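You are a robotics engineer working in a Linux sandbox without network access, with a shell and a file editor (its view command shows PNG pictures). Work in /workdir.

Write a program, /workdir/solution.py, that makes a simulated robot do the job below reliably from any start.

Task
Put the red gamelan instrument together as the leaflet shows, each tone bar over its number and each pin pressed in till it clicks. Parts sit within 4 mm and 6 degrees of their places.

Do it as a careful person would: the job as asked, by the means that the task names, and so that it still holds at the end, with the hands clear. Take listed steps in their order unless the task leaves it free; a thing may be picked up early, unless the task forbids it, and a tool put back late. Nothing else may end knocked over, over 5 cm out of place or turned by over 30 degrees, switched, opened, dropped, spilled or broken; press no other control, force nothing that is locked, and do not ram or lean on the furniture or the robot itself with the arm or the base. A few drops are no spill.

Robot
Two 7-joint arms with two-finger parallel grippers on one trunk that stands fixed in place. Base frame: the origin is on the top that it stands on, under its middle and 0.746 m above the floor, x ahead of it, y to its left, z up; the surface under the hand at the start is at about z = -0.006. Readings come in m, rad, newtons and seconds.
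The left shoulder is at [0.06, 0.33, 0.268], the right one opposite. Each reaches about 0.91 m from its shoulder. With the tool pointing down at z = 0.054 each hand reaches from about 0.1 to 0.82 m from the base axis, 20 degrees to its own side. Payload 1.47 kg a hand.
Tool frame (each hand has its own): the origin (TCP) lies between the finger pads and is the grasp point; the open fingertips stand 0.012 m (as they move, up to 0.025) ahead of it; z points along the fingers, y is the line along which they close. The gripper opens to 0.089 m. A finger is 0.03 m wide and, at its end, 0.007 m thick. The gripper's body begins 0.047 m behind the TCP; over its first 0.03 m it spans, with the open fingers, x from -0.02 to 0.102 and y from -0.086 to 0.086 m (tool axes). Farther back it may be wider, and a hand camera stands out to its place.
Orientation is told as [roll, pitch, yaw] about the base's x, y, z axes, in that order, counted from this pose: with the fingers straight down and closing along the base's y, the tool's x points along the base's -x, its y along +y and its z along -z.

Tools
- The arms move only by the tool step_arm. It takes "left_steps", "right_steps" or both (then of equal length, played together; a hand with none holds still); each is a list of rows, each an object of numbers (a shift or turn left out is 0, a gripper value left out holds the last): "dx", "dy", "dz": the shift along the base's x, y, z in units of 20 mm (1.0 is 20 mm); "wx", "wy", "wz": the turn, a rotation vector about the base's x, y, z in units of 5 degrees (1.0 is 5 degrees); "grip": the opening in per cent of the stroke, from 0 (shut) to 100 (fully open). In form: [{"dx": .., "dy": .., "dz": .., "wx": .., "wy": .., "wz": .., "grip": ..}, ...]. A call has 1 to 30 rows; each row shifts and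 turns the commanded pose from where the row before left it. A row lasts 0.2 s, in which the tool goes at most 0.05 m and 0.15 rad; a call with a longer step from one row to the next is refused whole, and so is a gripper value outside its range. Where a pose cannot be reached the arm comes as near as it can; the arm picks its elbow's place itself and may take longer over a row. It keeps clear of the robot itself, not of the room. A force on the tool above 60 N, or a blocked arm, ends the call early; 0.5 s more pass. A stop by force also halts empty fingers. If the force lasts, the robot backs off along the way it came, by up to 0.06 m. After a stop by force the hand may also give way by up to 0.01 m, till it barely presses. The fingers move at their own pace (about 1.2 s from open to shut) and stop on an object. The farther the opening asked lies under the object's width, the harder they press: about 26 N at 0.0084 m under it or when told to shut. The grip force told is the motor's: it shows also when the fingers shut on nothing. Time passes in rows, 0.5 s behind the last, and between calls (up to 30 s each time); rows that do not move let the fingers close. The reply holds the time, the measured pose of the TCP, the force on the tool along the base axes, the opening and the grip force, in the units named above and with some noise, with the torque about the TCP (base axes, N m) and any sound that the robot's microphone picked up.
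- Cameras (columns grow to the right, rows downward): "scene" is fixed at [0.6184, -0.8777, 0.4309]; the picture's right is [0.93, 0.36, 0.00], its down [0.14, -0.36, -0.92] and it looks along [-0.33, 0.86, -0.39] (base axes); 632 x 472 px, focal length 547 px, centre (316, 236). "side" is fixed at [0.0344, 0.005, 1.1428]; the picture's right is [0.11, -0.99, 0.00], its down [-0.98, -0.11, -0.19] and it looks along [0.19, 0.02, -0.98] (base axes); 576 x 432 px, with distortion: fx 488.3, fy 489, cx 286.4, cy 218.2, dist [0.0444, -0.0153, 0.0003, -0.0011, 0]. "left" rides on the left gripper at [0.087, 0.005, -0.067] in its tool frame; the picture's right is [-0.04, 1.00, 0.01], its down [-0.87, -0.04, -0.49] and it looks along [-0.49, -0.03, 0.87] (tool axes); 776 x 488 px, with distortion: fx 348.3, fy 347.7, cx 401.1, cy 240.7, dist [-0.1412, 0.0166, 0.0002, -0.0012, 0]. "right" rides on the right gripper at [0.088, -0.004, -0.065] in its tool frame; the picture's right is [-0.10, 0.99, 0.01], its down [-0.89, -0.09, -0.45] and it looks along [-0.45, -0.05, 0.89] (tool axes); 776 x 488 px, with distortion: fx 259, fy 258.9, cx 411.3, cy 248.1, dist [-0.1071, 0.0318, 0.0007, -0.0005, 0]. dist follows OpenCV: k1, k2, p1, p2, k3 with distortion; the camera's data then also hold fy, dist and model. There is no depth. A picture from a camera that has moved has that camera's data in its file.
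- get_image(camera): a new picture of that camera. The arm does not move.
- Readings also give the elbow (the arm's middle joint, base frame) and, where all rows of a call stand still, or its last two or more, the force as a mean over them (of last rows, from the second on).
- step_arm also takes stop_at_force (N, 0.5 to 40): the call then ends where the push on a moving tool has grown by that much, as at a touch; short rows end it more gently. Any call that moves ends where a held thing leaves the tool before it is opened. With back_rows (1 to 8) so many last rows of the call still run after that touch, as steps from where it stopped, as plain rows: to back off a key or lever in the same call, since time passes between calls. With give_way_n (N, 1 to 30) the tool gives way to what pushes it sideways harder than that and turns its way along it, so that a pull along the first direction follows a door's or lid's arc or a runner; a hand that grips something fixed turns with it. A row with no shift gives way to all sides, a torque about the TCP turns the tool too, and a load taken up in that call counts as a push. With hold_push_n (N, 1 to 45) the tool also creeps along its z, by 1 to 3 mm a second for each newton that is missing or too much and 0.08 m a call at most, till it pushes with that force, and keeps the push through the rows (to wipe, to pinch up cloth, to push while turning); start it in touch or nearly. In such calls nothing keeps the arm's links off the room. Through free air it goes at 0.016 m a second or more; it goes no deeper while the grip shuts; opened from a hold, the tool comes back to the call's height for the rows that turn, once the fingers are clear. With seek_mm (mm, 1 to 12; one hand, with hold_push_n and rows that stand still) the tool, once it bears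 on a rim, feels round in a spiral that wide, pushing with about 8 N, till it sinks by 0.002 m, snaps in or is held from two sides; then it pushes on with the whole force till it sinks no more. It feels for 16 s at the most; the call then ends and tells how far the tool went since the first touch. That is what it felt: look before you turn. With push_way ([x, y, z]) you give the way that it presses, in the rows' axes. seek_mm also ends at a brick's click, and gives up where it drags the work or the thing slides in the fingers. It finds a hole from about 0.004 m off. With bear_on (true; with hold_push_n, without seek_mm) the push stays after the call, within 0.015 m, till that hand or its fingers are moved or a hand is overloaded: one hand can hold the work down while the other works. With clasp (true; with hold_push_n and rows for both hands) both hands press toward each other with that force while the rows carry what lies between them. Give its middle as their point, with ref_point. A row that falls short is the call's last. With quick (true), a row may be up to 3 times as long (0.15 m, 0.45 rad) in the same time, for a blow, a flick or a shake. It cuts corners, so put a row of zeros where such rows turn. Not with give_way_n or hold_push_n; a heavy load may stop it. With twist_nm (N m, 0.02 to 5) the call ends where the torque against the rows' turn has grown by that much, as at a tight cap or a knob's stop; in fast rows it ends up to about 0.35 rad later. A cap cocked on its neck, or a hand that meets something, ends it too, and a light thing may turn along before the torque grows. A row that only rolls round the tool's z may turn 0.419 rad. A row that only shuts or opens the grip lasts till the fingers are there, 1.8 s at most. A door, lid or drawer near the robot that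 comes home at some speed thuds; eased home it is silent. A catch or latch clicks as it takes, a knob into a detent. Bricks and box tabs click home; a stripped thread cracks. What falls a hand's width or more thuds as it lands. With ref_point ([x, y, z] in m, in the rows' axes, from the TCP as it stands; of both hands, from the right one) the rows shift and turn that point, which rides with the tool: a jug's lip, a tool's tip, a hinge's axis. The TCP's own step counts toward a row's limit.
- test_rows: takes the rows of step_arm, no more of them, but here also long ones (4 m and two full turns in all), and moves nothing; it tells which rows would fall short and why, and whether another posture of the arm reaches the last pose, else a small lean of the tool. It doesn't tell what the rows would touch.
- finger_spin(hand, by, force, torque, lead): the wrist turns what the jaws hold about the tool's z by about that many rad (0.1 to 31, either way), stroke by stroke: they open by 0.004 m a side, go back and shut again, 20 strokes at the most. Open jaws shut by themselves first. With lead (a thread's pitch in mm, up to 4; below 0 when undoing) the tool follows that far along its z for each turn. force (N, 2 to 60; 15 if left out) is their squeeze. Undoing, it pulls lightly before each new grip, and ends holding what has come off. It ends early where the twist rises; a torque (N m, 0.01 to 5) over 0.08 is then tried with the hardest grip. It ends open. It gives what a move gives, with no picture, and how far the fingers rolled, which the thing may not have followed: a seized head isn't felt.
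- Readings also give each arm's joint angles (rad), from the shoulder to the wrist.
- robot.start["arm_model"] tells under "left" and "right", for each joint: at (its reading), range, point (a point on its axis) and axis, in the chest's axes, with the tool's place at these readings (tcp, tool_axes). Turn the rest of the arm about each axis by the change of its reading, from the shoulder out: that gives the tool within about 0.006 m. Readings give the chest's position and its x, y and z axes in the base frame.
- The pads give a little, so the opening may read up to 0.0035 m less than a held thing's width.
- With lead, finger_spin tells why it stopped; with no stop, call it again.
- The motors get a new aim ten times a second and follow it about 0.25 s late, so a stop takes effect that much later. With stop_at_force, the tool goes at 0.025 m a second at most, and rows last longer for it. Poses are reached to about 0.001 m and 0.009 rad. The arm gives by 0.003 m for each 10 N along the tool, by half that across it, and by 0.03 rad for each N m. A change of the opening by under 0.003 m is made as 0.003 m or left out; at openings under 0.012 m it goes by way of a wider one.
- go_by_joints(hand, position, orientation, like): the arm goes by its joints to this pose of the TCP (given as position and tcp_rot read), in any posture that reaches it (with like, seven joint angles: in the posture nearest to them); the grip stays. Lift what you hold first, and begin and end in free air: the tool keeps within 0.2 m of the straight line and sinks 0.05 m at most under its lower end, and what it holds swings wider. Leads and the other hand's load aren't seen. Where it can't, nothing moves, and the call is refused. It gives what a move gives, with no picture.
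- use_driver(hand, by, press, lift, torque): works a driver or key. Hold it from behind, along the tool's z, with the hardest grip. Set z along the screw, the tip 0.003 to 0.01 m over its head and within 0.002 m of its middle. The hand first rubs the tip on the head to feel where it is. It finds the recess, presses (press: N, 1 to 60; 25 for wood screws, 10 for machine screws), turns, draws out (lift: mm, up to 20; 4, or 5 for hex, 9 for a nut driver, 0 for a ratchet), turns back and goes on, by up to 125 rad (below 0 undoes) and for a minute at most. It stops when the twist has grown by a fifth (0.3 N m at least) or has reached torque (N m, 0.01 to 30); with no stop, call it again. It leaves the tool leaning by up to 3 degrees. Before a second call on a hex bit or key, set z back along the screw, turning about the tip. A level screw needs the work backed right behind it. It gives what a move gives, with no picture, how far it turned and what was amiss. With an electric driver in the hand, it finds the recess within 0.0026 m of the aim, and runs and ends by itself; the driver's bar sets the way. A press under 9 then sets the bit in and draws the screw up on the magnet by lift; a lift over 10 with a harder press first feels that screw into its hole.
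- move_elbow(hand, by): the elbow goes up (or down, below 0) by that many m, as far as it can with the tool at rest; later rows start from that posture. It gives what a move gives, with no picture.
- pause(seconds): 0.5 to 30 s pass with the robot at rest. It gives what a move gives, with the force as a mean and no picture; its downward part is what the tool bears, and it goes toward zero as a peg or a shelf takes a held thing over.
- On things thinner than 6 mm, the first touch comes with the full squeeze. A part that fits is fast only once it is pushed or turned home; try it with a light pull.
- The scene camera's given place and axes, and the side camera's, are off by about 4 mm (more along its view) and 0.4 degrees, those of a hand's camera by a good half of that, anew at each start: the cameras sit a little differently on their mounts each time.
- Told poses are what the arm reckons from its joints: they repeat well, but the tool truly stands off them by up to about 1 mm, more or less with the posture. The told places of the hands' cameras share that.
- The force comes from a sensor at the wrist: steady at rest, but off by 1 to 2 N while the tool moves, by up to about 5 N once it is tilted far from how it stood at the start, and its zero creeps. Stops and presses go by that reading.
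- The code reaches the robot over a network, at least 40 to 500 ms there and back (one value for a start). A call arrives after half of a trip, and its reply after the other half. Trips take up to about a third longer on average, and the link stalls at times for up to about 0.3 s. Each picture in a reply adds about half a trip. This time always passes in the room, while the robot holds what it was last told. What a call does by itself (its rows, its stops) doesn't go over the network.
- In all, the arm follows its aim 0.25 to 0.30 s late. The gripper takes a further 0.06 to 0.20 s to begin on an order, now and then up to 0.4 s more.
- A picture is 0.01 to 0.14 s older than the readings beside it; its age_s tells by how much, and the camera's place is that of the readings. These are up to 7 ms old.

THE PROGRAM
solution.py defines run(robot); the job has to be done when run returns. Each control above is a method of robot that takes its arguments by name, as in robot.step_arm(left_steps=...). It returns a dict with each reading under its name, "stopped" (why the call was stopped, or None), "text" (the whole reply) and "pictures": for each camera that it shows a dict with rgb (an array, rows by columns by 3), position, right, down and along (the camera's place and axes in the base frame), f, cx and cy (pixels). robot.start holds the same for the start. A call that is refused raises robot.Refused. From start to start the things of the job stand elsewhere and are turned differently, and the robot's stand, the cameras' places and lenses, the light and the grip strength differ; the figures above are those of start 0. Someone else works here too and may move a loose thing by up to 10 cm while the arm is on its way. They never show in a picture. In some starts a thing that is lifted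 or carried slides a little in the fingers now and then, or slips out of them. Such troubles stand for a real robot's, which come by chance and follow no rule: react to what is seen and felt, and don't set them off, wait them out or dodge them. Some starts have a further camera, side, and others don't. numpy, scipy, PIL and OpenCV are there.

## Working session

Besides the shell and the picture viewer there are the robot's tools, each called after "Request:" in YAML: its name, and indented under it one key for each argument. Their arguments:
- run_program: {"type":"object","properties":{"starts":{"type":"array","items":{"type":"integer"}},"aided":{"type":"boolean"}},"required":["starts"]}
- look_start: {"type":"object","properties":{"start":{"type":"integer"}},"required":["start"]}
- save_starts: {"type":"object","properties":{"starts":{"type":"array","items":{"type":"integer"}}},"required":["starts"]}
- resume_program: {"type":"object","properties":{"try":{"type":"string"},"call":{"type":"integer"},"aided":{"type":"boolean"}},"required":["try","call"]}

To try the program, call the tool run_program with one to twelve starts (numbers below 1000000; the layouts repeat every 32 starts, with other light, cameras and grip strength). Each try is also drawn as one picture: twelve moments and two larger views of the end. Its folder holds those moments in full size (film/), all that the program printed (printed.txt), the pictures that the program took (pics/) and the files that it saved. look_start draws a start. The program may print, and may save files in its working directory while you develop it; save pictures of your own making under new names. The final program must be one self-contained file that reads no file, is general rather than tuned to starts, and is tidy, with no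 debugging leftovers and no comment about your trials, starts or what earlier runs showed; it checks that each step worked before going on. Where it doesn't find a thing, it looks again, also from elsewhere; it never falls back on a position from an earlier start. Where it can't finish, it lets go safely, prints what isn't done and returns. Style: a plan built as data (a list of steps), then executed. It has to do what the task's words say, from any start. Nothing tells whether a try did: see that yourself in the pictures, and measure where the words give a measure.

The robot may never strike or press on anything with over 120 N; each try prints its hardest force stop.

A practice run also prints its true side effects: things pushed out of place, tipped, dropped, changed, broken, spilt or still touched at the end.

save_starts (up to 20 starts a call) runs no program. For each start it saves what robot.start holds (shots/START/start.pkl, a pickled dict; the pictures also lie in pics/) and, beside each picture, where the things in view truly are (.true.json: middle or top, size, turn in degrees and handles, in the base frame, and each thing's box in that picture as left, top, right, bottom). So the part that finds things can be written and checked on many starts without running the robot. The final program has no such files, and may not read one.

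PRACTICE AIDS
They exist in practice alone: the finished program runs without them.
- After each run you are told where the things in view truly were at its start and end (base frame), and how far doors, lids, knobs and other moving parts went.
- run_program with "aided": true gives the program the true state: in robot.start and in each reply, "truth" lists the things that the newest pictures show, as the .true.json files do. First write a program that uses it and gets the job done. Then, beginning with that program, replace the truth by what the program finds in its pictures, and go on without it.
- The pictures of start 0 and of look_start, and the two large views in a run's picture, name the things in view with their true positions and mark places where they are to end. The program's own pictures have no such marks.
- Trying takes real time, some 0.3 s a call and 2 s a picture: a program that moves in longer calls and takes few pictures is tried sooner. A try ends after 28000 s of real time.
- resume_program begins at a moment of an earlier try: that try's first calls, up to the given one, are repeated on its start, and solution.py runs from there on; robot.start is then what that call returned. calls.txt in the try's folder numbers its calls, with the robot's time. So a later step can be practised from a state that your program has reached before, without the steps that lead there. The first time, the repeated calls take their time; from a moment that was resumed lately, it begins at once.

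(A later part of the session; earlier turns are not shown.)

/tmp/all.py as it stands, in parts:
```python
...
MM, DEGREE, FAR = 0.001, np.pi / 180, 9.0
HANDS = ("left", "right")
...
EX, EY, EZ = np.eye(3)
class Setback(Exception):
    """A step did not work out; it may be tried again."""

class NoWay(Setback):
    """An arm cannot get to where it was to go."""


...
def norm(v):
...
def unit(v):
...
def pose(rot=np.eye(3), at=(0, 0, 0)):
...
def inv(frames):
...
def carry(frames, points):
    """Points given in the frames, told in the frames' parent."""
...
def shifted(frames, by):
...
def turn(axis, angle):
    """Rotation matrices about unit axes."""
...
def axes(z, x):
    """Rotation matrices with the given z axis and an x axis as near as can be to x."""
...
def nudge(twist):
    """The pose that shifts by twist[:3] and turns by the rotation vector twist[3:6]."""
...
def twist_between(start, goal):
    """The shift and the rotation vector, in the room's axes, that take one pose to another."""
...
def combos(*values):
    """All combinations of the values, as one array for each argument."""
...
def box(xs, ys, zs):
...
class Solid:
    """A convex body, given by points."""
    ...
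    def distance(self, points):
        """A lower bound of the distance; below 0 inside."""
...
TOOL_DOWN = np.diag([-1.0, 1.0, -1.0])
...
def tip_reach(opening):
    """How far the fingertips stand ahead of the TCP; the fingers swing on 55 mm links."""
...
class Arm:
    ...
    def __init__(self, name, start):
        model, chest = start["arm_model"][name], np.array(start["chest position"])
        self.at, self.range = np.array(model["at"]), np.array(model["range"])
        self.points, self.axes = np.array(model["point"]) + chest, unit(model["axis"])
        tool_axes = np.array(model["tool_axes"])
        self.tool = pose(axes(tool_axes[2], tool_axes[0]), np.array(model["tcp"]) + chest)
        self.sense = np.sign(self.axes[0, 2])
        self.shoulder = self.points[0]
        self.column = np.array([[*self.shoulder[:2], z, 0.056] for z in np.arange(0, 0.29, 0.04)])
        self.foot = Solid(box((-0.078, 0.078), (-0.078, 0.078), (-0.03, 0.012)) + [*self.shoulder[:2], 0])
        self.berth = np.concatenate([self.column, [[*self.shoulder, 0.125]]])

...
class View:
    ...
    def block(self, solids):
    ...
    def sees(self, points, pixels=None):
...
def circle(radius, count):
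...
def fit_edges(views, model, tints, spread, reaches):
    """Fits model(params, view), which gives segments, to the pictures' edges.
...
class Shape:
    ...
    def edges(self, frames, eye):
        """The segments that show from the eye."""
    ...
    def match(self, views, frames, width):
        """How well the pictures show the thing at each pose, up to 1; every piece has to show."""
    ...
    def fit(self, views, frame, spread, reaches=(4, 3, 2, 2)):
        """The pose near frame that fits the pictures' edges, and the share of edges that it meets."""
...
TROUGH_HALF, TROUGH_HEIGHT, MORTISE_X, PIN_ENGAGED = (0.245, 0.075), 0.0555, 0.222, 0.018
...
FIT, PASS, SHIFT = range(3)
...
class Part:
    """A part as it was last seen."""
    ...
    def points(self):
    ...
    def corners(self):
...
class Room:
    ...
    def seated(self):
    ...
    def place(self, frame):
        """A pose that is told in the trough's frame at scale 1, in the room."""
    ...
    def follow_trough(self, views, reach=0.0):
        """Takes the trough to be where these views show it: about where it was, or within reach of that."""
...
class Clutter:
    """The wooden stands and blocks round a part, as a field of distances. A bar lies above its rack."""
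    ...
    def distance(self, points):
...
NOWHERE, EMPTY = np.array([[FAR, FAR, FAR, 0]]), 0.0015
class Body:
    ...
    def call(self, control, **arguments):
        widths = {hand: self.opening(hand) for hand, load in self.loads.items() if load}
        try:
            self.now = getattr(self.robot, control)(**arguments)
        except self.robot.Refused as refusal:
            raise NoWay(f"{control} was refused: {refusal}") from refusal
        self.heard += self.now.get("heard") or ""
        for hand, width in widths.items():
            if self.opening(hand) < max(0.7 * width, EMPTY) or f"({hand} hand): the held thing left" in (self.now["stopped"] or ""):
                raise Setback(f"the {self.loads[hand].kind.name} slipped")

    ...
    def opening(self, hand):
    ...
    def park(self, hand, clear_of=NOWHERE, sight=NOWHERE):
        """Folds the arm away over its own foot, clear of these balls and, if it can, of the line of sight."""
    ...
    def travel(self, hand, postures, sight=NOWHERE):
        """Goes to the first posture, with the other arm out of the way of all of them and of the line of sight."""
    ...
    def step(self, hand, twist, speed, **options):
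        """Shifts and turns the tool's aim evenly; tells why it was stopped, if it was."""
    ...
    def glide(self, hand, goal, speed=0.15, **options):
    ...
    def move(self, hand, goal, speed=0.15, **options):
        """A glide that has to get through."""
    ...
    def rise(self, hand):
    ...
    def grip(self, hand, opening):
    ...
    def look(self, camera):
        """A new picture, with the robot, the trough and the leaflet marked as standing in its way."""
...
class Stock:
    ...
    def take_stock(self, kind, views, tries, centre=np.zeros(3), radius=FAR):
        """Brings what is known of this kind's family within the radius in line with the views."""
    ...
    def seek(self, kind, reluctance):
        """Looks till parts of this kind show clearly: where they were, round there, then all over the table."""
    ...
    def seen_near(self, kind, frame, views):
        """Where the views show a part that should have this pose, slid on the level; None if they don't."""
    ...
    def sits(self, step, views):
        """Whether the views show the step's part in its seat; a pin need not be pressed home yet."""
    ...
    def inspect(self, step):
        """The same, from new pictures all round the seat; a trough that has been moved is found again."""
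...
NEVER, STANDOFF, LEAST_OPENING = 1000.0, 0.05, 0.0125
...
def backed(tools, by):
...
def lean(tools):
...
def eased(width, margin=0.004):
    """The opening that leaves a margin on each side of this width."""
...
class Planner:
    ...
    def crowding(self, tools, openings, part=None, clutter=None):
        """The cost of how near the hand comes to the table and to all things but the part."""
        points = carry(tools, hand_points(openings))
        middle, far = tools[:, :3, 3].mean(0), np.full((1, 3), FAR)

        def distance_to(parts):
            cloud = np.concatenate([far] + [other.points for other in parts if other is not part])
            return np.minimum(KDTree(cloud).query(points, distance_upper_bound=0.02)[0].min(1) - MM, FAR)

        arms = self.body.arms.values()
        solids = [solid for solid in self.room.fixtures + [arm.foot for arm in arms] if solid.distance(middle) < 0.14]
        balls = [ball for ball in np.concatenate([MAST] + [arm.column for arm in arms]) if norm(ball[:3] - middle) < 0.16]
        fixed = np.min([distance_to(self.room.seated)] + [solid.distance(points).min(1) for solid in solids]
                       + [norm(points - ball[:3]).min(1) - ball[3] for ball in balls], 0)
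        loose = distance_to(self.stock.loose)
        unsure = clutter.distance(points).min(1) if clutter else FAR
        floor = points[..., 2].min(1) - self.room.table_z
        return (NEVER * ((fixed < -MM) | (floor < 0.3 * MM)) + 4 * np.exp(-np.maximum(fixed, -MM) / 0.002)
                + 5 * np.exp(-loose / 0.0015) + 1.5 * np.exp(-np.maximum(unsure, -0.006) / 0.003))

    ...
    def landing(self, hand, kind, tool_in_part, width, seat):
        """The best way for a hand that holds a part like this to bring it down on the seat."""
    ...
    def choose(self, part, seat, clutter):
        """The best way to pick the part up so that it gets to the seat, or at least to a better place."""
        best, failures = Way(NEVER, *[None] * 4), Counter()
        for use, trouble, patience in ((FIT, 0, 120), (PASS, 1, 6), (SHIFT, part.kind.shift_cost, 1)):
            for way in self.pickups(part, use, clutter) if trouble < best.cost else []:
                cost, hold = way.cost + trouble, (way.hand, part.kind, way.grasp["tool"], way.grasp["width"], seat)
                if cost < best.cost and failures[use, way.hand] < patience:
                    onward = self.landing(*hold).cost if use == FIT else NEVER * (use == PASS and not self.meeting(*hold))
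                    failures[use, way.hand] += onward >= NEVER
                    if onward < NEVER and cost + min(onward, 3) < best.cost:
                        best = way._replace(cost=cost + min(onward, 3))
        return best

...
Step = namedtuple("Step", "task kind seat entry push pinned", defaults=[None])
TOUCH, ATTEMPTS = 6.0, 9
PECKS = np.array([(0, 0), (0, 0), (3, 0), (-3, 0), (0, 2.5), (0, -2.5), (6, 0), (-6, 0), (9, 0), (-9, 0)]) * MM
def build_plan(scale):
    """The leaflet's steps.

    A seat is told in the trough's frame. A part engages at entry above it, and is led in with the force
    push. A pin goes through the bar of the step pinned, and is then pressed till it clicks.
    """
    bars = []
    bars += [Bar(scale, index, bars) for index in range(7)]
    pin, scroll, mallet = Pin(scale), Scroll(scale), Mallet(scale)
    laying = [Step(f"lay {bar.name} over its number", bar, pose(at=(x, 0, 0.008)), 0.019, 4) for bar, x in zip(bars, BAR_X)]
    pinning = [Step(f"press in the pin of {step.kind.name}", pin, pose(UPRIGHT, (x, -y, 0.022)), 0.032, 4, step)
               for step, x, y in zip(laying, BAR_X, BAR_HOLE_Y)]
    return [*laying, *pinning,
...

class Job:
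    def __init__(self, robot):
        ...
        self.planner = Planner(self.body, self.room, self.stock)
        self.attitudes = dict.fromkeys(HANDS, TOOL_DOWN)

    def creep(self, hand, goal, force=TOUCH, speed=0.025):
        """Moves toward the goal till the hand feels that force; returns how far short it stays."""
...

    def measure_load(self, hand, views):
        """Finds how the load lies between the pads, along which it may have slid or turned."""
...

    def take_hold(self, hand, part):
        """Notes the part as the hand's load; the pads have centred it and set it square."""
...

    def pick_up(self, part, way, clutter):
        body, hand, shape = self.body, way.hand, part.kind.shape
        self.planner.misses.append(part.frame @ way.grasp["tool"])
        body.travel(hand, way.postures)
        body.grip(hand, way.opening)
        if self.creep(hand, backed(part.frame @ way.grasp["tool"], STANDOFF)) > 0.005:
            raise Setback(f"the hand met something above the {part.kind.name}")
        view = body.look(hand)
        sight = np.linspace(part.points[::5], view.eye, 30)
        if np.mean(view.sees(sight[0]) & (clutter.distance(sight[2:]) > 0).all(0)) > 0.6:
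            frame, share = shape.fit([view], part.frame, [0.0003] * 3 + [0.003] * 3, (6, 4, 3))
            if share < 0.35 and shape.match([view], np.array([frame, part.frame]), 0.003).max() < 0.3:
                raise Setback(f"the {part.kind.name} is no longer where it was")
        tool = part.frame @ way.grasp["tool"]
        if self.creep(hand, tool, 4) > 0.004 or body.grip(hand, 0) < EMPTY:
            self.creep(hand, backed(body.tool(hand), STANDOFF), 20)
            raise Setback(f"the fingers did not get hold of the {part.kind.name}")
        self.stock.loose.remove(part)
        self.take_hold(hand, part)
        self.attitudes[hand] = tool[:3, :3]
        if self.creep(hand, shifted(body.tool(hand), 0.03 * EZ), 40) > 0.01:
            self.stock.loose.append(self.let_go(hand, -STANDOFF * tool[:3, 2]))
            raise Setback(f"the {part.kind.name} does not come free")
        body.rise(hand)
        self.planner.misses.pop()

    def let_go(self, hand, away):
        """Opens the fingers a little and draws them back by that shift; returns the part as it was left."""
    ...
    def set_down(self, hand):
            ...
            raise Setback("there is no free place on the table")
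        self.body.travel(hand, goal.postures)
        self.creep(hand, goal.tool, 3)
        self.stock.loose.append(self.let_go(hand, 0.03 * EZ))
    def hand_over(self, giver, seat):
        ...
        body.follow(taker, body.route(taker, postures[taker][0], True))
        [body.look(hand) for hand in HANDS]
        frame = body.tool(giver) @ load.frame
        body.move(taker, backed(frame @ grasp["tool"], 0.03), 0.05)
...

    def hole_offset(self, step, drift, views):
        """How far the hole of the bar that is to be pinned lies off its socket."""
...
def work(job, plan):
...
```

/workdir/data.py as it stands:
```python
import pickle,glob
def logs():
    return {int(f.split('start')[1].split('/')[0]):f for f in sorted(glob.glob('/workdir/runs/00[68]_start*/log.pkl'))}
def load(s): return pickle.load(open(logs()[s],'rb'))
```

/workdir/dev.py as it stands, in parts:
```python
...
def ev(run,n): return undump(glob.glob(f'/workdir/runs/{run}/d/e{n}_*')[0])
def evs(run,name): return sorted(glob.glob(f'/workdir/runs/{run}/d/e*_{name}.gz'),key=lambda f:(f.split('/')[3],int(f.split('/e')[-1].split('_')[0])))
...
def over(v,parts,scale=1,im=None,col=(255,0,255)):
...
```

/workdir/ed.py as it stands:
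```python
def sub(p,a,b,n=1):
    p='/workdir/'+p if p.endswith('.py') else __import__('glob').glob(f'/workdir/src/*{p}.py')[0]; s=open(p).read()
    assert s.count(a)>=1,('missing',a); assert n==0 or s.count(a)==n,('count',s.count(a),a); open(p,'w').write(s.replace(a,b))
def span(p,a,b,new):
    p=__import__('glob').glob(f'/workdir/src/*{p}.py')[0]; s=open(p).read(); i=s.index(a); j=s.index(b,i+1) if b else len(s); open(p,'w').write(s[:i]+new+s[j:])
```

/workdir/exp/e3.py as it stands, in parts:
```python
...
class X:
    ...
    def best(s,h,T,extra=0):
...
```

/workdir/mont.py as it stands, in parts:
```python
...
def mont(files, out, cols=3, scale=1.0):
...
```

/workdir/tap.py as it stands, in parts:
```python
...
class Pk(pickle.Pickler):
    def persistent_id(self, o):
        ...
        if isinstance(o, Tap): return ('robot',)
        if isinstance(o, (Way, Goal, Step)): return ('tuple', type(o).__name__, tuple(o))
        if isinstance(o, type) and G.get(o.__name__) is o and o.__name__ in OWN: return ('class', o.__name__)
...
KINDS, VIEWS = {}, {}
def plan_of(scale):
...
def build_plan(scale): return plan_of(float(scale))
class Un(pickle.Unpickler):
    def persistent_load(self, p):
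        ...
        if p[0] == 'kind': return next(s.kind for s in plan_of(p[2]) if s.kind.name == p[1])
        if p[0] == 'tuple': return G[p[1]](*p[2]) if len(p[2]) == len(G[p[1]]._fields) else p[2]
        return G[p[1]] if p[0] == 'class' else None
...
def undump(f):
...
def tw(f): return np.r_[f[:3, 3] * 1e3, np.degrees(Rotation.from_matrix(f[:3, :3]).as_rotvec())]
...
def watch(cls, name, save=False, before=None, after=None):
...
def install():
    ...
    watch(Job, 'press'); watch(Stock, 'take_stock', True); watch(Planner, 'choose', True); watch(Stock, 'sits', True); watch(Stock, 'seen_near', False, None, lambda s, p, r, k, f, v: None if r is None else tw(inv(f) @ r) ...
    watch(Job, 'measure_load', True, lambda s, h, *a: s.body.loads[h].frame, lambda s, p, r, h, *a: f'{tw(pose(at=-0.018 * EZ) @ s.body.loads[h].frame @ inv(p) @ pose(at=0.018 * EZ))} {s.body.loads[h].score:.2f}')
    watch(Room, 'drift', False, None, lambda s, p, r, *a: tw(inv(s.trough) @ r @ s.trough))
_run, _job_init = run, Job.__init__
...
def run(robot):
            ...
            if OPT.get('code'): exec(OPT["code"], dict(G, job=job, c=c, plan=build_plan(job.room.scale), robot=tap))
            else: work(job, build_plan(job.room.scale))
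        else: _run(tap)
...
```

View /workdir/v/a.png

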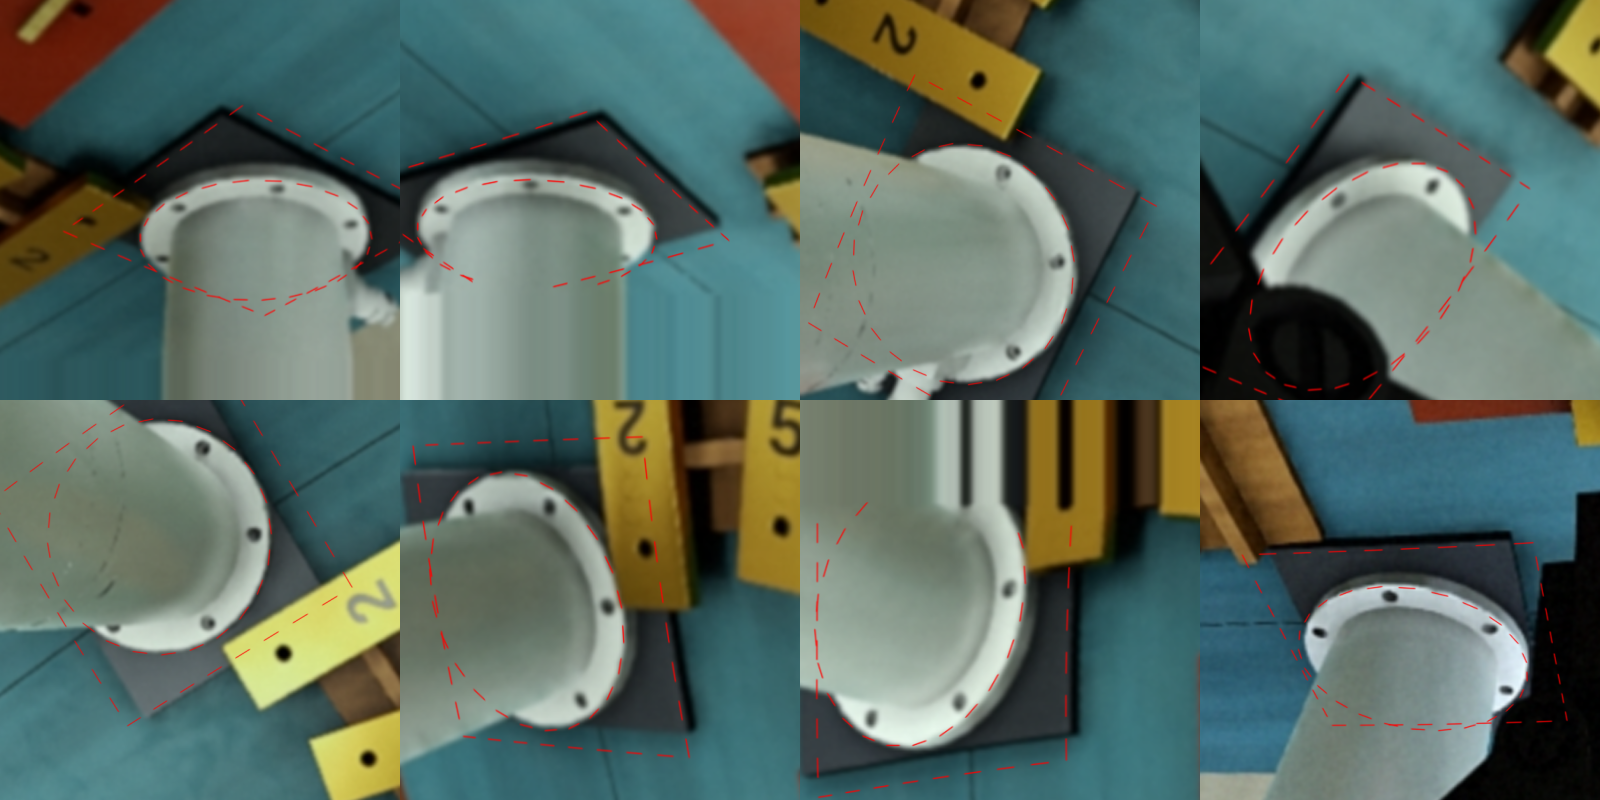

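```bash
cd /workdir && cat > /tmp/e.py <<'E'
from ed import *
span('arm',"        self.foot =","        self.berth =",'''        plate, flange = box((-0.077, 0.077), (-0.067, 0.067), (-0.03, 0.001)), circle(0.064, 16) + [0.014 * EZ, 0 * EZ]
        self.foot = [Solid(corners.reshape(-1, 3) + [*self.shoulder[:2], 0]) for corners in (plate, flange)]
''')
sub('planner',"[arm.foot for arm in arms]","sum((arm.foot for arm in arms), [])")
span('job',"    def measure_load","    def take_hold",'''    def measure_load(self, hand, view):
        """Finds how a bar lies between the pads, along which it may have slid or turned."""
        load, tool = self.body.loads[hand], self.body.tool(hand)
        shape, pads = load.kind.shape, tool @ pose(at=0.018 * EZ)
        x, z, pitch = combos(np.arange(-12, 13, 2) * MM, np.arange(-6, 11, 2) * MM, np.arange(-52, 53, 4) * DEGREE)
        slips = pose(turn(EY, pitch), np.c_[x, 0 * x, z]) @ inv(pads) @ tool @ load.frame
        doubts = 0.2 * np.tanh(norm(np.c_[2 * x, z, 0.04 * pitch]) / 0.01)
        held = slips[np.argmax(np.maximum(shape.match([view], pads @ slips, 0.002), 0.3) - doubts)]
        twist, _ = fit_edges([view], lambda twist, _: shape.edges(pads @ nudge(twist) @ held, view.eye), shape.paint.tint,
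                             (0.001, 0.0003, 0.0003, 0.002, 0.006, 0.003), (8, 5, 3))
        load.frame = inv(tool) @ pads @ nudge(twist) @ held

''')
span('job',"    def pick_up","    def let_go",'''    def pick_up(self, part, way, clutter):
        body, hand, shape, tool = self.body, way.hand, part.kind.shape, part.frame @ way.grasp["tool"]
        self.planner.misses.append(tool)
        body.travel(hand, way.postures)
        body.grip(hand, way.opening)
        if self.creep(hand, backed(tool, STANDOFF)) > 0.005:
            raise Setback(f"the hand met something above the {part.kind.name}")
        view = body.look(hand)
        sight = np.linspace(part.points[::5], view.eye, 30)
        if np.mean(view.sees(sight[0]) & (clutter.distance(sight[2:]) > 0).all(0)) > 0.6:
            frame, share = shape.fit([view], part.frame, [0.0003] * 3 + [0.003] * 3, (6, 4, 3))
            if share < 0.35 and shape.match([view], np.array([frame, part.frame]), 0.003).max() < 0.3:
                raise Setback(f"the {part.kind.name} is no longer where it was")
        if self.creep(hand, tool, 4) > 0.004 or body.grip(hand, 0) < EMPTY:
            self.creep(hand, backed(body.tool(hand), STANDOFF), 20)
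            raise Setback(f"the fingers did not get hold of the {part.kind.name}")
        self.stock.loose.remove(part)
        self.take_hold(hand, part)
        self.attitudes[hand] = tool[:3, :3]
        if self.creep(hand, shifted(body.tool(hand), 0.03 * EZ), 40) > 0.015:
            self.stock.loose.append(self.let_go(hand, -STANDOFF * tool[:3, 2]))
            raise Setback(f"the {part.kind.name} does not come free")
        body.rise(hand)
        self.planner.misses.pop()

''')
sub('job',"        self.body.travel(hand, goal.postures)\n        self.creep(hand, goal.tool, 3)","        self.planner.rests.append(goal.tool[:3, 3])\n        self.body.travel(hand, goal.postures)\n        self.creep(hand, goal.tool, 3)")
span('job',"        [body.look(hand) for hand in HANDS]\n        frame","    def hole_offset",'''        tool = body.tool(giver) @ load.frame @ grasp["tool"]
        body.move(taker, backed(tool, 0.03), 0.05)
        if self.creep(taker, tool, 4) < 0.003:
            with suppress(Slip):
                body.grip(taker, 0)
        if abs(body.opening(taker) - grasp["width"]) > 0.005:
            body.grip(taker, eased(grasp["width"], 0.006))
            self.creep(taker, backed(body.tool(taker), STANDOFF), 20)
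            raise Setback(f"the {taker} hand did not get hold of the {load.kind.name}")
        self.take_hold(taker, Part(load.kind, tool @ inv(grasp["tool"])))
        self.attitudes[taker] = TOOL_DOWN
        self.let_go(giver, -STANDOFF * body.tool(giver)[:3, 2])
        return taker

    def lift(self, kind, seat, reluctance):
        """Picks up a part of this kind, for the seat or, with none, to shift it; returns the way it was taken.

        If another kind of part lies over it, that one is picked up instead, to be shifted.
        """
        parts, views = self.stock.seek(kind, reluctance)
        clutters = {part: Clutter(self.room, part, views, self.stock.overviews) for part in parts}
        ways = {part: self.planner.choose(part, seat, clutter) for part, clutter in clutters.items()}
        part, way = min(ways.items(), key=lambda option: option[1].cost)
        if seat is not None and way.cost > kind.shift_cost + 6:
            for other in self.stock.loose:
                if other.kind not in kind.family and KDTree(other.points[:, :2]).query(part.points[:, :2])[0].min() < 0.012:
                    return self.lift(other.kind, None, lambda rival: 10 * norm(rival.centre - other.centre))
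        if way.cost >= NEVER:
            self.planner.misses.append(part.frame)
            raise Setback(f"the fingers cannot get at the {kind.name}")
        self.pick_up(part, way, clutters[part])
        return way

    def fetch(self, kind, seat):
        """Gets a part of this kind into a hand, held ready for the seat; returns the hand."""
        def reluctance(part):
            missed = sum(norm(miss[:3, 3] - part.centre) < 0.05 for miss in self.planner.misses)
            return 0.3 * missed - 0.3 * norm(part.centre - seat[:3, 3]) - (not part.views)

        for _ in range(4):
            way = self.lift(kind, seat, reluctance)
            if way.grasp["use"] != SHIFT:
                return way.hand if way.grasp["use"] == FIT else self.hand_over(way.hand, seat)
            self.set_down(way.hand)
        raise Setback(f"no {kind.name} could be fetched")

''')
span('job',"    def hole_offset",None,'''    def hole_offset(self, laying, view):
        """How far the hole of a bar that is to be pinned lies off its socket."""
        bar, seat = laying.kind, self.room.place(laying.seat)
        seen = self.stock.seen_near(bar, seat, [view])
        return np.zeros(3) if seen is None else carry(seen - seat, -bar.hole_y * EY) * [1, 1, 0]

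    def insert(self, hand, step):
        """Lowers the load into its seat, feeling round if it is blocked; a pin draws its bar into line on the way."""
        body, room, load = self.body, self.room, self.body.loads[hand]
        goal = self.planner.landing(hand, load.kind, inv(load.frame), body.opening(hand), room.place(step.seat))
        if goal.cost >= NEVER:
            raise Setback(f"the {load.kind.name} cannot be fitted as it is held")
        seat, entry = inv(room.trough) @ goal.tool @ load.frame, step.entry * room.scale * EZ
        body.travel(hand, goal.postures)
        for peck in PECKS:
            self.creep(hand, shifted(room.trough @ seat @ inv(load.frame), entry + 0.018 * EZ))
            view = body.look(hand)
            if isinstance(load.kind, Bar):
                self.measure_load(hand, view)
            view.block([Solid(carry(body.tool(hand), load.corners))])
            room.follow_trough([view])
            tool = room.trough @ seat @ inv(load.frame)
            tool = shifted(tool, unit(tool[:3, :2] @ peck * [1, 1, 0]) * norm(peck))
            stops = [entry + 0.005 * EZ, entry - 0.008 * EZ]
            if step.pinned:
                stops = [*(stops + self.hole_offset(step.pinned, view)), entry - 0.009 * EZ]
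            if not any(body.glide(hand, shifted(tool, stop), 0.012, stop_at_force=LIGHT_TOUCH) for stop in stops):
                body.glide(hand, shifted(tool, -0.002 * EZ), 0.012, stop_at_force=step.push)
            short = body.tool(hand)[2, 3] - tool[2, 3]
            if short < (PIN_ENGAGED if step.pinned else 0.004) * room.scale:
                return
            body.move(hand, shifted(body.tool(hand), entry + (0.012 - min(short, entry[2])) * EZ), 0.04)
        raise Setback(f"the {load.kind.name} does not go in")

    def go_over(self, step):
        """Brings an empty hand over the step's seat; returns the hand."""
        grasp, seat = step.kind.grasps[0], self.room.place(step.seat)
        goals = {hand: self.planner.landing(hand, step.kind, grasp["tool"], grasp["width"], seat) for hand in HANDS}
        hand = min(HANDS, key=lambda hand: goals[hand].cost)
        if goals[hand].cost >= NEVER:
            raise NoWay("neither hand gets over the place")
        self.body.travel(hand, goals[hand].postures)
        return hand

    def press(self, hand, step):
        """Presses a pin home with the shut fingertips, in small steps that make up for the arm's giving way."""
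        body, pin = self.body, Part(step.kind, self.room.place(step.seat))
        home = pose(axes(-EZ, body.tool(hand)[:3, 0]), [*pin.frame[:2, 3], pin.points[:, 2].max() + tip_reach(0)])
        body.grip(hand, 0)
        self.creep(hand, shifted(home, 0.024 * EZ))
        self.creep(hand, shifted(home, -0.008 * EZ), 3, 0.008)
        pushed = np.zeros(6)
        for _ in range(24):
            miss, force = twist_between(body.tool(hand), home), body.force(hand)
            is_home = abs(miss[2]) < (0.004 if "snap" in body.heard else 0.0025) and force[2] > 8
            if is_home or force[2] > 55 or not -0.022 < miss[2] < 0.004:
                break
            push = np.r_[0.9 * miss[:2] + 0.0003 * force[:2], -0.003, 0.9 * miss[3:]]
            pushed += push
            if body.step(hand, push, 0.008):
                pushed[:] = 0
        body.step(hand, np.r_[0.012 * EZ, 0, 0, 0] - pushed, 0.06)
        if not is_home:
            raise Setback("the pin did not click home")

    def carry_out(self, step, again):
        """Does one step; if it was tried before, it first looks at what that try has left."""
        body, room, stock = self.body, self.room, self.stock
        body.heard = ""
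        if again and stock.inspect(step):
            if step.pinned:
                self.press(self.go_over(step), step)
        elif again and step.pinned and not stock.inspect(step.pinned):
            stock.loose.append(Part(step.pinned.kind, room.place(room.fitted.pop(step.pinned.task).seat)))
            raise Setback(f"{step.pinned.kind.name} has left its place")
        else:
            hand = self.fetch(step.kind, room.place(step.seat))
            self.insert(hand, step)
            stock.loose.append(self.let_go(hand, -0.035 * body.tool(hand)[:3, 2]))
            if step.pinned:
                self.press(hand, step)
            body.rise(hand)
            if not (step.pinned or stock.sits(step, [body.look(hand)])):
                raise Setback(f"the {step.kind.name} is not seen in its place")
        room.fitted[step.task] = step
        stock.loose = [part for part in stock.loose if part.kind is not step.kind or norm(part.centre - room.seated[-1].centre) > 0.025]

    def recover(self):
        """Empties the hands and lifts them clear; what has slipped out is expected below."""
        body = self.body
        for hand, load in body.loads.items():
            body.loads[hand] = None
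            if load and body.grip(hand, 0) < EMPTY:
                frame = body.tool(hand) @ load.frame
                self.stock.loose.append(Part(load.kind, shifted(frame, (self.room.table_z + 0.02 - frame[2, 3]) * EZ)))
            elif load:
                body.loads[hand] = load
                self.set_down(hand)
            body.rise(hand)

    def withdraw(self):
        for hand in HANDS:
            self.body.park(hand)

    def attempt(self, task, action, *arguments):
        """Tries the action once, starting with empty hands; tells whether it worked."""
        self.attempts[task] += 1
        try:
            self.recover()
            action(*arguments)
        except Setback as setback:
            print(f"Trying to {task}: {setback}")
            return False
        return True

    def persist(self, task, action):
        return any(self.attempt(task, action) for _ in range(ATTEMPTS))

    def execute(self, plan):
        """Takes the steps in their order, as far as it gets."""
        while (to_do := [step for step in plan if step.task not in self.room.fitted]) and self.attempts[to_do[0].task] < ATTEMPTS:
            self.attempt(to_do[0].task, self.carry_out, to_do[0], self.attempts[to_do[0].task] > 0)
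        if not self.persist("take the hands away", self.withdraw):
            print("Not done: take the hands away")
        print("Not done: " + "; ".join(step.task for step in to_do) if to_do else "The instrument is complete.")


def run(robot):
    job = Job(robot)
    if not job.persist("measure the room", job.stock.measure_room):
        print("Not done: the trough was not found, so nothing is fitted.")
        return
    plan = build_plan(job.room.scale)
    for kind, count in Counter(step.kind.family[0] for step in plan).items():
        job.stock.take_stock(kind, job.stock.overviews, 3 + 3 * count)
    job.execute(plan)
''')
sub('job',"TOUCH, ATTEMPTS = 6.0, 9","LIGHT_TOUCH, TOUCH, ATTEMPTS = 4.0, 6.0, 12")
sub('job',"self.attitudes = dict.fromkeys(HANDS, TOOL_DOWN)","self.attitudes, self.attempts = dict.fromkeys(HANDS, TOOL_DOWN), Counter()")
sub('job',"0.032, 4, step)","0.032, 8, step)")
sub('job',"tool, 4)","tool, LIGHT_TOUCH)",2)
sub('geometry','''class NoWay(Setback):''','''class Slip(Setback):
    """A part has left the hand that held it."""


class NoWay(Setback):''')
sub('body','raise Setback(f"the {self.loads[hand].kind.name} slipped")','raise Slip(f"the {self.loads[hand].kind.name} slipped")')
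sub('planner',"if trouble < best.cost else []:","if trouble < best.cost and (use == SHIFT or seat is not None) else []:")
# tap
sub('tap.py',"else: work(job, build_plan(job.room.scale))","else: job.attempts[c['args'][0].task] -= 1; job.execute(build_plan(job.room.scale))")
sub('tap.py',"""    watch(Room, 'drift', False, None, lambda s, p, r, *a: tw(inv(s.trough) @ r @ s.trough))""","""    watch(Room, 'follow_trough', False, lambda s, *a: s.trough, lambda s, p, r, *a: tw(inv(p) @ s.trough))""")
sub('tap.py'," {s.body.loads[h].score:.2f}'","'")
sub('tap.py',"        if isinstance(o, (Way, Goal, Step))","        if isinstance(o, Step): return ('step', o.task, float(o.kind.scale))\n        if isinstance(o, (Way, Goal, Step))")
sub('tap.py',"        if p[0] == 'tuple'","        if p[0] == 'step': return next(s for s in plan_of(p[2]) if s.task == p[1])\n        if p[0] == 'tuple'")
E
PYTHONPATH=. python3 /tmp/e.py; cat > exp/ml2.py <<'E'
from dev import *
np.set_printoptions(precision=1)
E=[]
for run in sys.argv[1:]:
  for f in evs(run,'measure_load'):
    c=undump(f); job=c['job']; h,v=c['args'][:2]; v=v[0] if isinstance(v,list) else v; load=job.body.loads[h]; VIEWS.clear() if len(VIEWS)>60 else 0
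    if not isinstance(load.kind,Bar): continue
    T=job.body.tool(h); t=min(c['truth'],key=lambda t:norm(t['centre']-carry(T,load.centre))); tc=carry(inv(T),np.array(t['centre'])); a=(tc-load.centre)*1e3; f0=load.frame
    job.measure_load(h,v); b=(tc-load.centre)*1e3; E.append(np.r_[a,b]); tilt=np.degrees(np.arccos(abs((T@load.frame)[2,2])))
    if max(np.abs(a).max(),np.abs(b).max())>1.8 or tilt>2: print(f[14:-16],a,b,'tilt',t.get('tilt'),f'{tilt:.1f} lean {np.degrees(lean(T)):.0f} score {load.kind.shape.match([v],T@load.frame,.002):.2f}')
E=np.array(E); print(len(E),np.median(E,0),np.median(np.abs(E),0))
E
./py exp/ml2.py '013_*' '011_*'
```

```text
013_start0/d/e17 [14.9  0.4 12.7] [14.8  0.3 12.7] tilt 46 0.2 lean 28 score 0.01
013_start0/d/e18 [14.8 -0.2 12. ] [14.7 -0.3 12. ] tilt 45 0.1 lean 28 score 0.01
013_start0/d/e19 [14.6 -0.2 11.6] [14.5 -0.2 11.6] tilt 45 0.1 lean 28 score 0.01
013_start0/d/e20 [14.6 -0.6 10.8] [14.4 -0.8 10.8] tilt 44 0.1 lean 28 score 0.01
013_start0/d/e21 [15.  -0.9 11.2] [14.9 -0.8 11.2] tilt 44 0.5 lean 28 score 0.01
013_start0/d/e22 [14.1 -0.7 10.4] [14.  -0.8 10.3] tilt 43 0.1 lean 28 score 0.00
013_start0/d/e23 [14.1 -0.1 10.4] [13.9 -0.2 10.4] tilt 43 0.1 lean 28 score 0.01
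013_start0/d/e24 [14.1 -0.8  9.4] [14.2 -0.7  9.4] tilt 43 0.1 lean 28 score 0.02
013_start0/d/e25 [14.3 -0.1 10. ] [14.2  0.  10. ] tilt 42 0.0 lean 28 score 0.01
013_start0/d/e26 [13.7 -0.7  8.9] [13.4 -0.8  8.9] tilt 42 0.0 lean 28 score 0.01
013_start0/d/e65 [0.5 0.2 0.2] [1.3 0.4 2.4] tilt 0 3.4 lean 0 score 0.34
013_start0/d/e72 [ 0.9  0.4 -0.3] [1.  0.2 1.7] tilt 0 4.2 lean 28 score 0.74
013_start2/d/e17 [-0.   0.2  5.2] [-1.2  0.1  2.9] tilt 0 0.5 lean 0 score 0.81
013_start2/d/e24 [1.1 0.5 3.8] [ 1.1  0.5 -0.4] tilt 2 0.5 lean 15 score 0.53
013_start2/d/e35 [-0.5 -0.1  1.4] [ 2.7  0.1 -2.4] tilt 1 0.5 lean 0 score 0.44
013_start2/d/e36 [ 4.2 -1.3 -5.9] [ 4.8 -1.2 -5.9] tilt 0 0.1 lean 0 score 0.42
013_start2/d/e37 [ 4.8 -0.8 -4.9] [ 3.5 -0.5 -2.7] tilt 0 0.2 lean 0 score 0.42
013_start2/d/e38 [ 4.2 -0.3 -4.9] [ 3.6 -0.1 -2.7] tilt 0 0.2 lean 0 score 0.43
013_start2/d/e45 [-0.3 -0.2  0.2] [ 2.9 -0.3 -1.5] tilt 0 0.2 lean 0 score 0.76
013_start9/d/e56 [0.9 0.4 4.5] [0.1 0.3 0.3] tilt 0 0.3 lean 0 score 0.41
013_start9/d/e57 [ 3.2 -0.1 -3. ] [ 3.  -0.3 -2.9] tilt 0 0.6 lean 0 score 0.68
011_start12/d/e9 [ 0.3 -0.2  1. ] [ 7.2 -0.1 -8.9] tilt 0 4.7 lean 15 score 0.55
011_start12/d/e16 [ -0.7   3.7 130.6] [  0.2   3.6 130.6] tilt 0 1.8 lean 2 score 0.05
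011_start2/d/e9 [ 0.2  0.3 -0.1] [ 2.4  0.2 -1.7] tilt 0 3.8 lean 4 score 0.62
011_start2/d/e11 [ 2.  -0.1 -0.4] [ 2.2 -0.1 -0.5] tilt 3 0.1 lean 0 score 0.42
011_start2/d/e16 [-0.1  0.8 -0. ] [ 0.3  0.5 -0. ] tilt 0 2.3 lean 2 score 0.51
011_start2/d/e30 [-0.3  0.   1. ] [ 2.8 -0.  -3. ] tilt 0 4.2 lean 1 score 0.48
011_start2/d/e32 [-1.   0.2  0.4] [ 2.2 -0.1 -1.4] tilt 2 0.3 lean 0 score 0.79
011_start2/d/e44 [-0.4 -0.7 -0.1] [ 2.4 -0.3 -0.2] tilt 0 2.4 lean 2 score 0.55
011_start2/d/e50 [0.8 1.4 0.7] [0.4 0.8 0.7] tilt 0 2.6 lean 3 score 0.61
011_start2/d/e52 [-0.6  0.4  1. ] [ 2.2  0.4 -0.9] tilt 2 0.3 lean 0 score 0.70
011_start2/d/e57 [ 1.4  0.8 -0.8] [ 4.1  0.4 -2.6] tilt 0 2.0 lean 2 score 0.62
011_start2/d/e59 [ 2.4 -0.2 -0.5] [ 1.4 -0.4 -0.5] tilt 2 0.1 lean 0 score 0.67
011_start9/d/e11 [-0.  -0.3 -1.6] [ 2.3 -0.6 -1.5] tilt 1 0.3 lean 0 score 0.40
011_start9/d/e16 [0.  0.3 0.5] [0.8 0.2 0.4] tilt 0 2.7 lean 2 score 0.72
011_start9/d/e30 [ 0.3  0.3 -0.4] [ 2.2 -0.1 -2. ] tilt 0 0.4 lean 1 score 0.61
011_start9/d/e32 [ 2.1  0.3 -1.4] [ 2.3  0.1 -3.3] tilt 0 0.1 lean 0 score 0.56
011_start9/d/e39 [0.1 1.  0.1] [ 1.1  0.5 -1.9] tilt 0 0.4 lean 28 score 0.37
68 [ 0.4 -0.   0.2  1.3 -0.  -0.4] [0.7 0.4 0.8 1.3 0.3 1. ]
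```

```bash
cd /workdir && cat > exp/x.py <<'E'
from dev import *
ims=[]
for run,n in (('013_start0',17),('013_start0',65),('013_start2',35),('013_start2',45),('011_start12',9),('011_start2',30),('011_start9',11),('013_start9',56)):
    c=ev(run,n); job=c['job']; h,v=c['args'][:2]; v=v[0]; load=job.body.loads[h]; T=job.body.tool(h)
    t=min(c['truth'],key=lambda t:norm(t['centre']-carry(T,load.centre))); F=T@load.frame; F[:3,3]=t['centre']
    im=over(v,[Part(load.kind,F)],3,None,(255,255,255)); job.measure_load(h,v); im=over(v,[Part(load.kind,T@load.frame)],3,im)
    im=im[:1300,800:1650]; ims.append(cv2.resize(im,None,fx=.55,fy=.55,interpolation=cv2.INTER_AREA)); print(load.kind.shape.match([v],F,.002))
mont(ims,'v/a.png',4)
E
./py exp/x.py
```

```text
0.017931355584047334
0.25225030955767747
0.24558909008459417
0.5721357395942965
0.2840622782776137
0.2501149277057603
0.23041020485140018
0.4093964376294925
```

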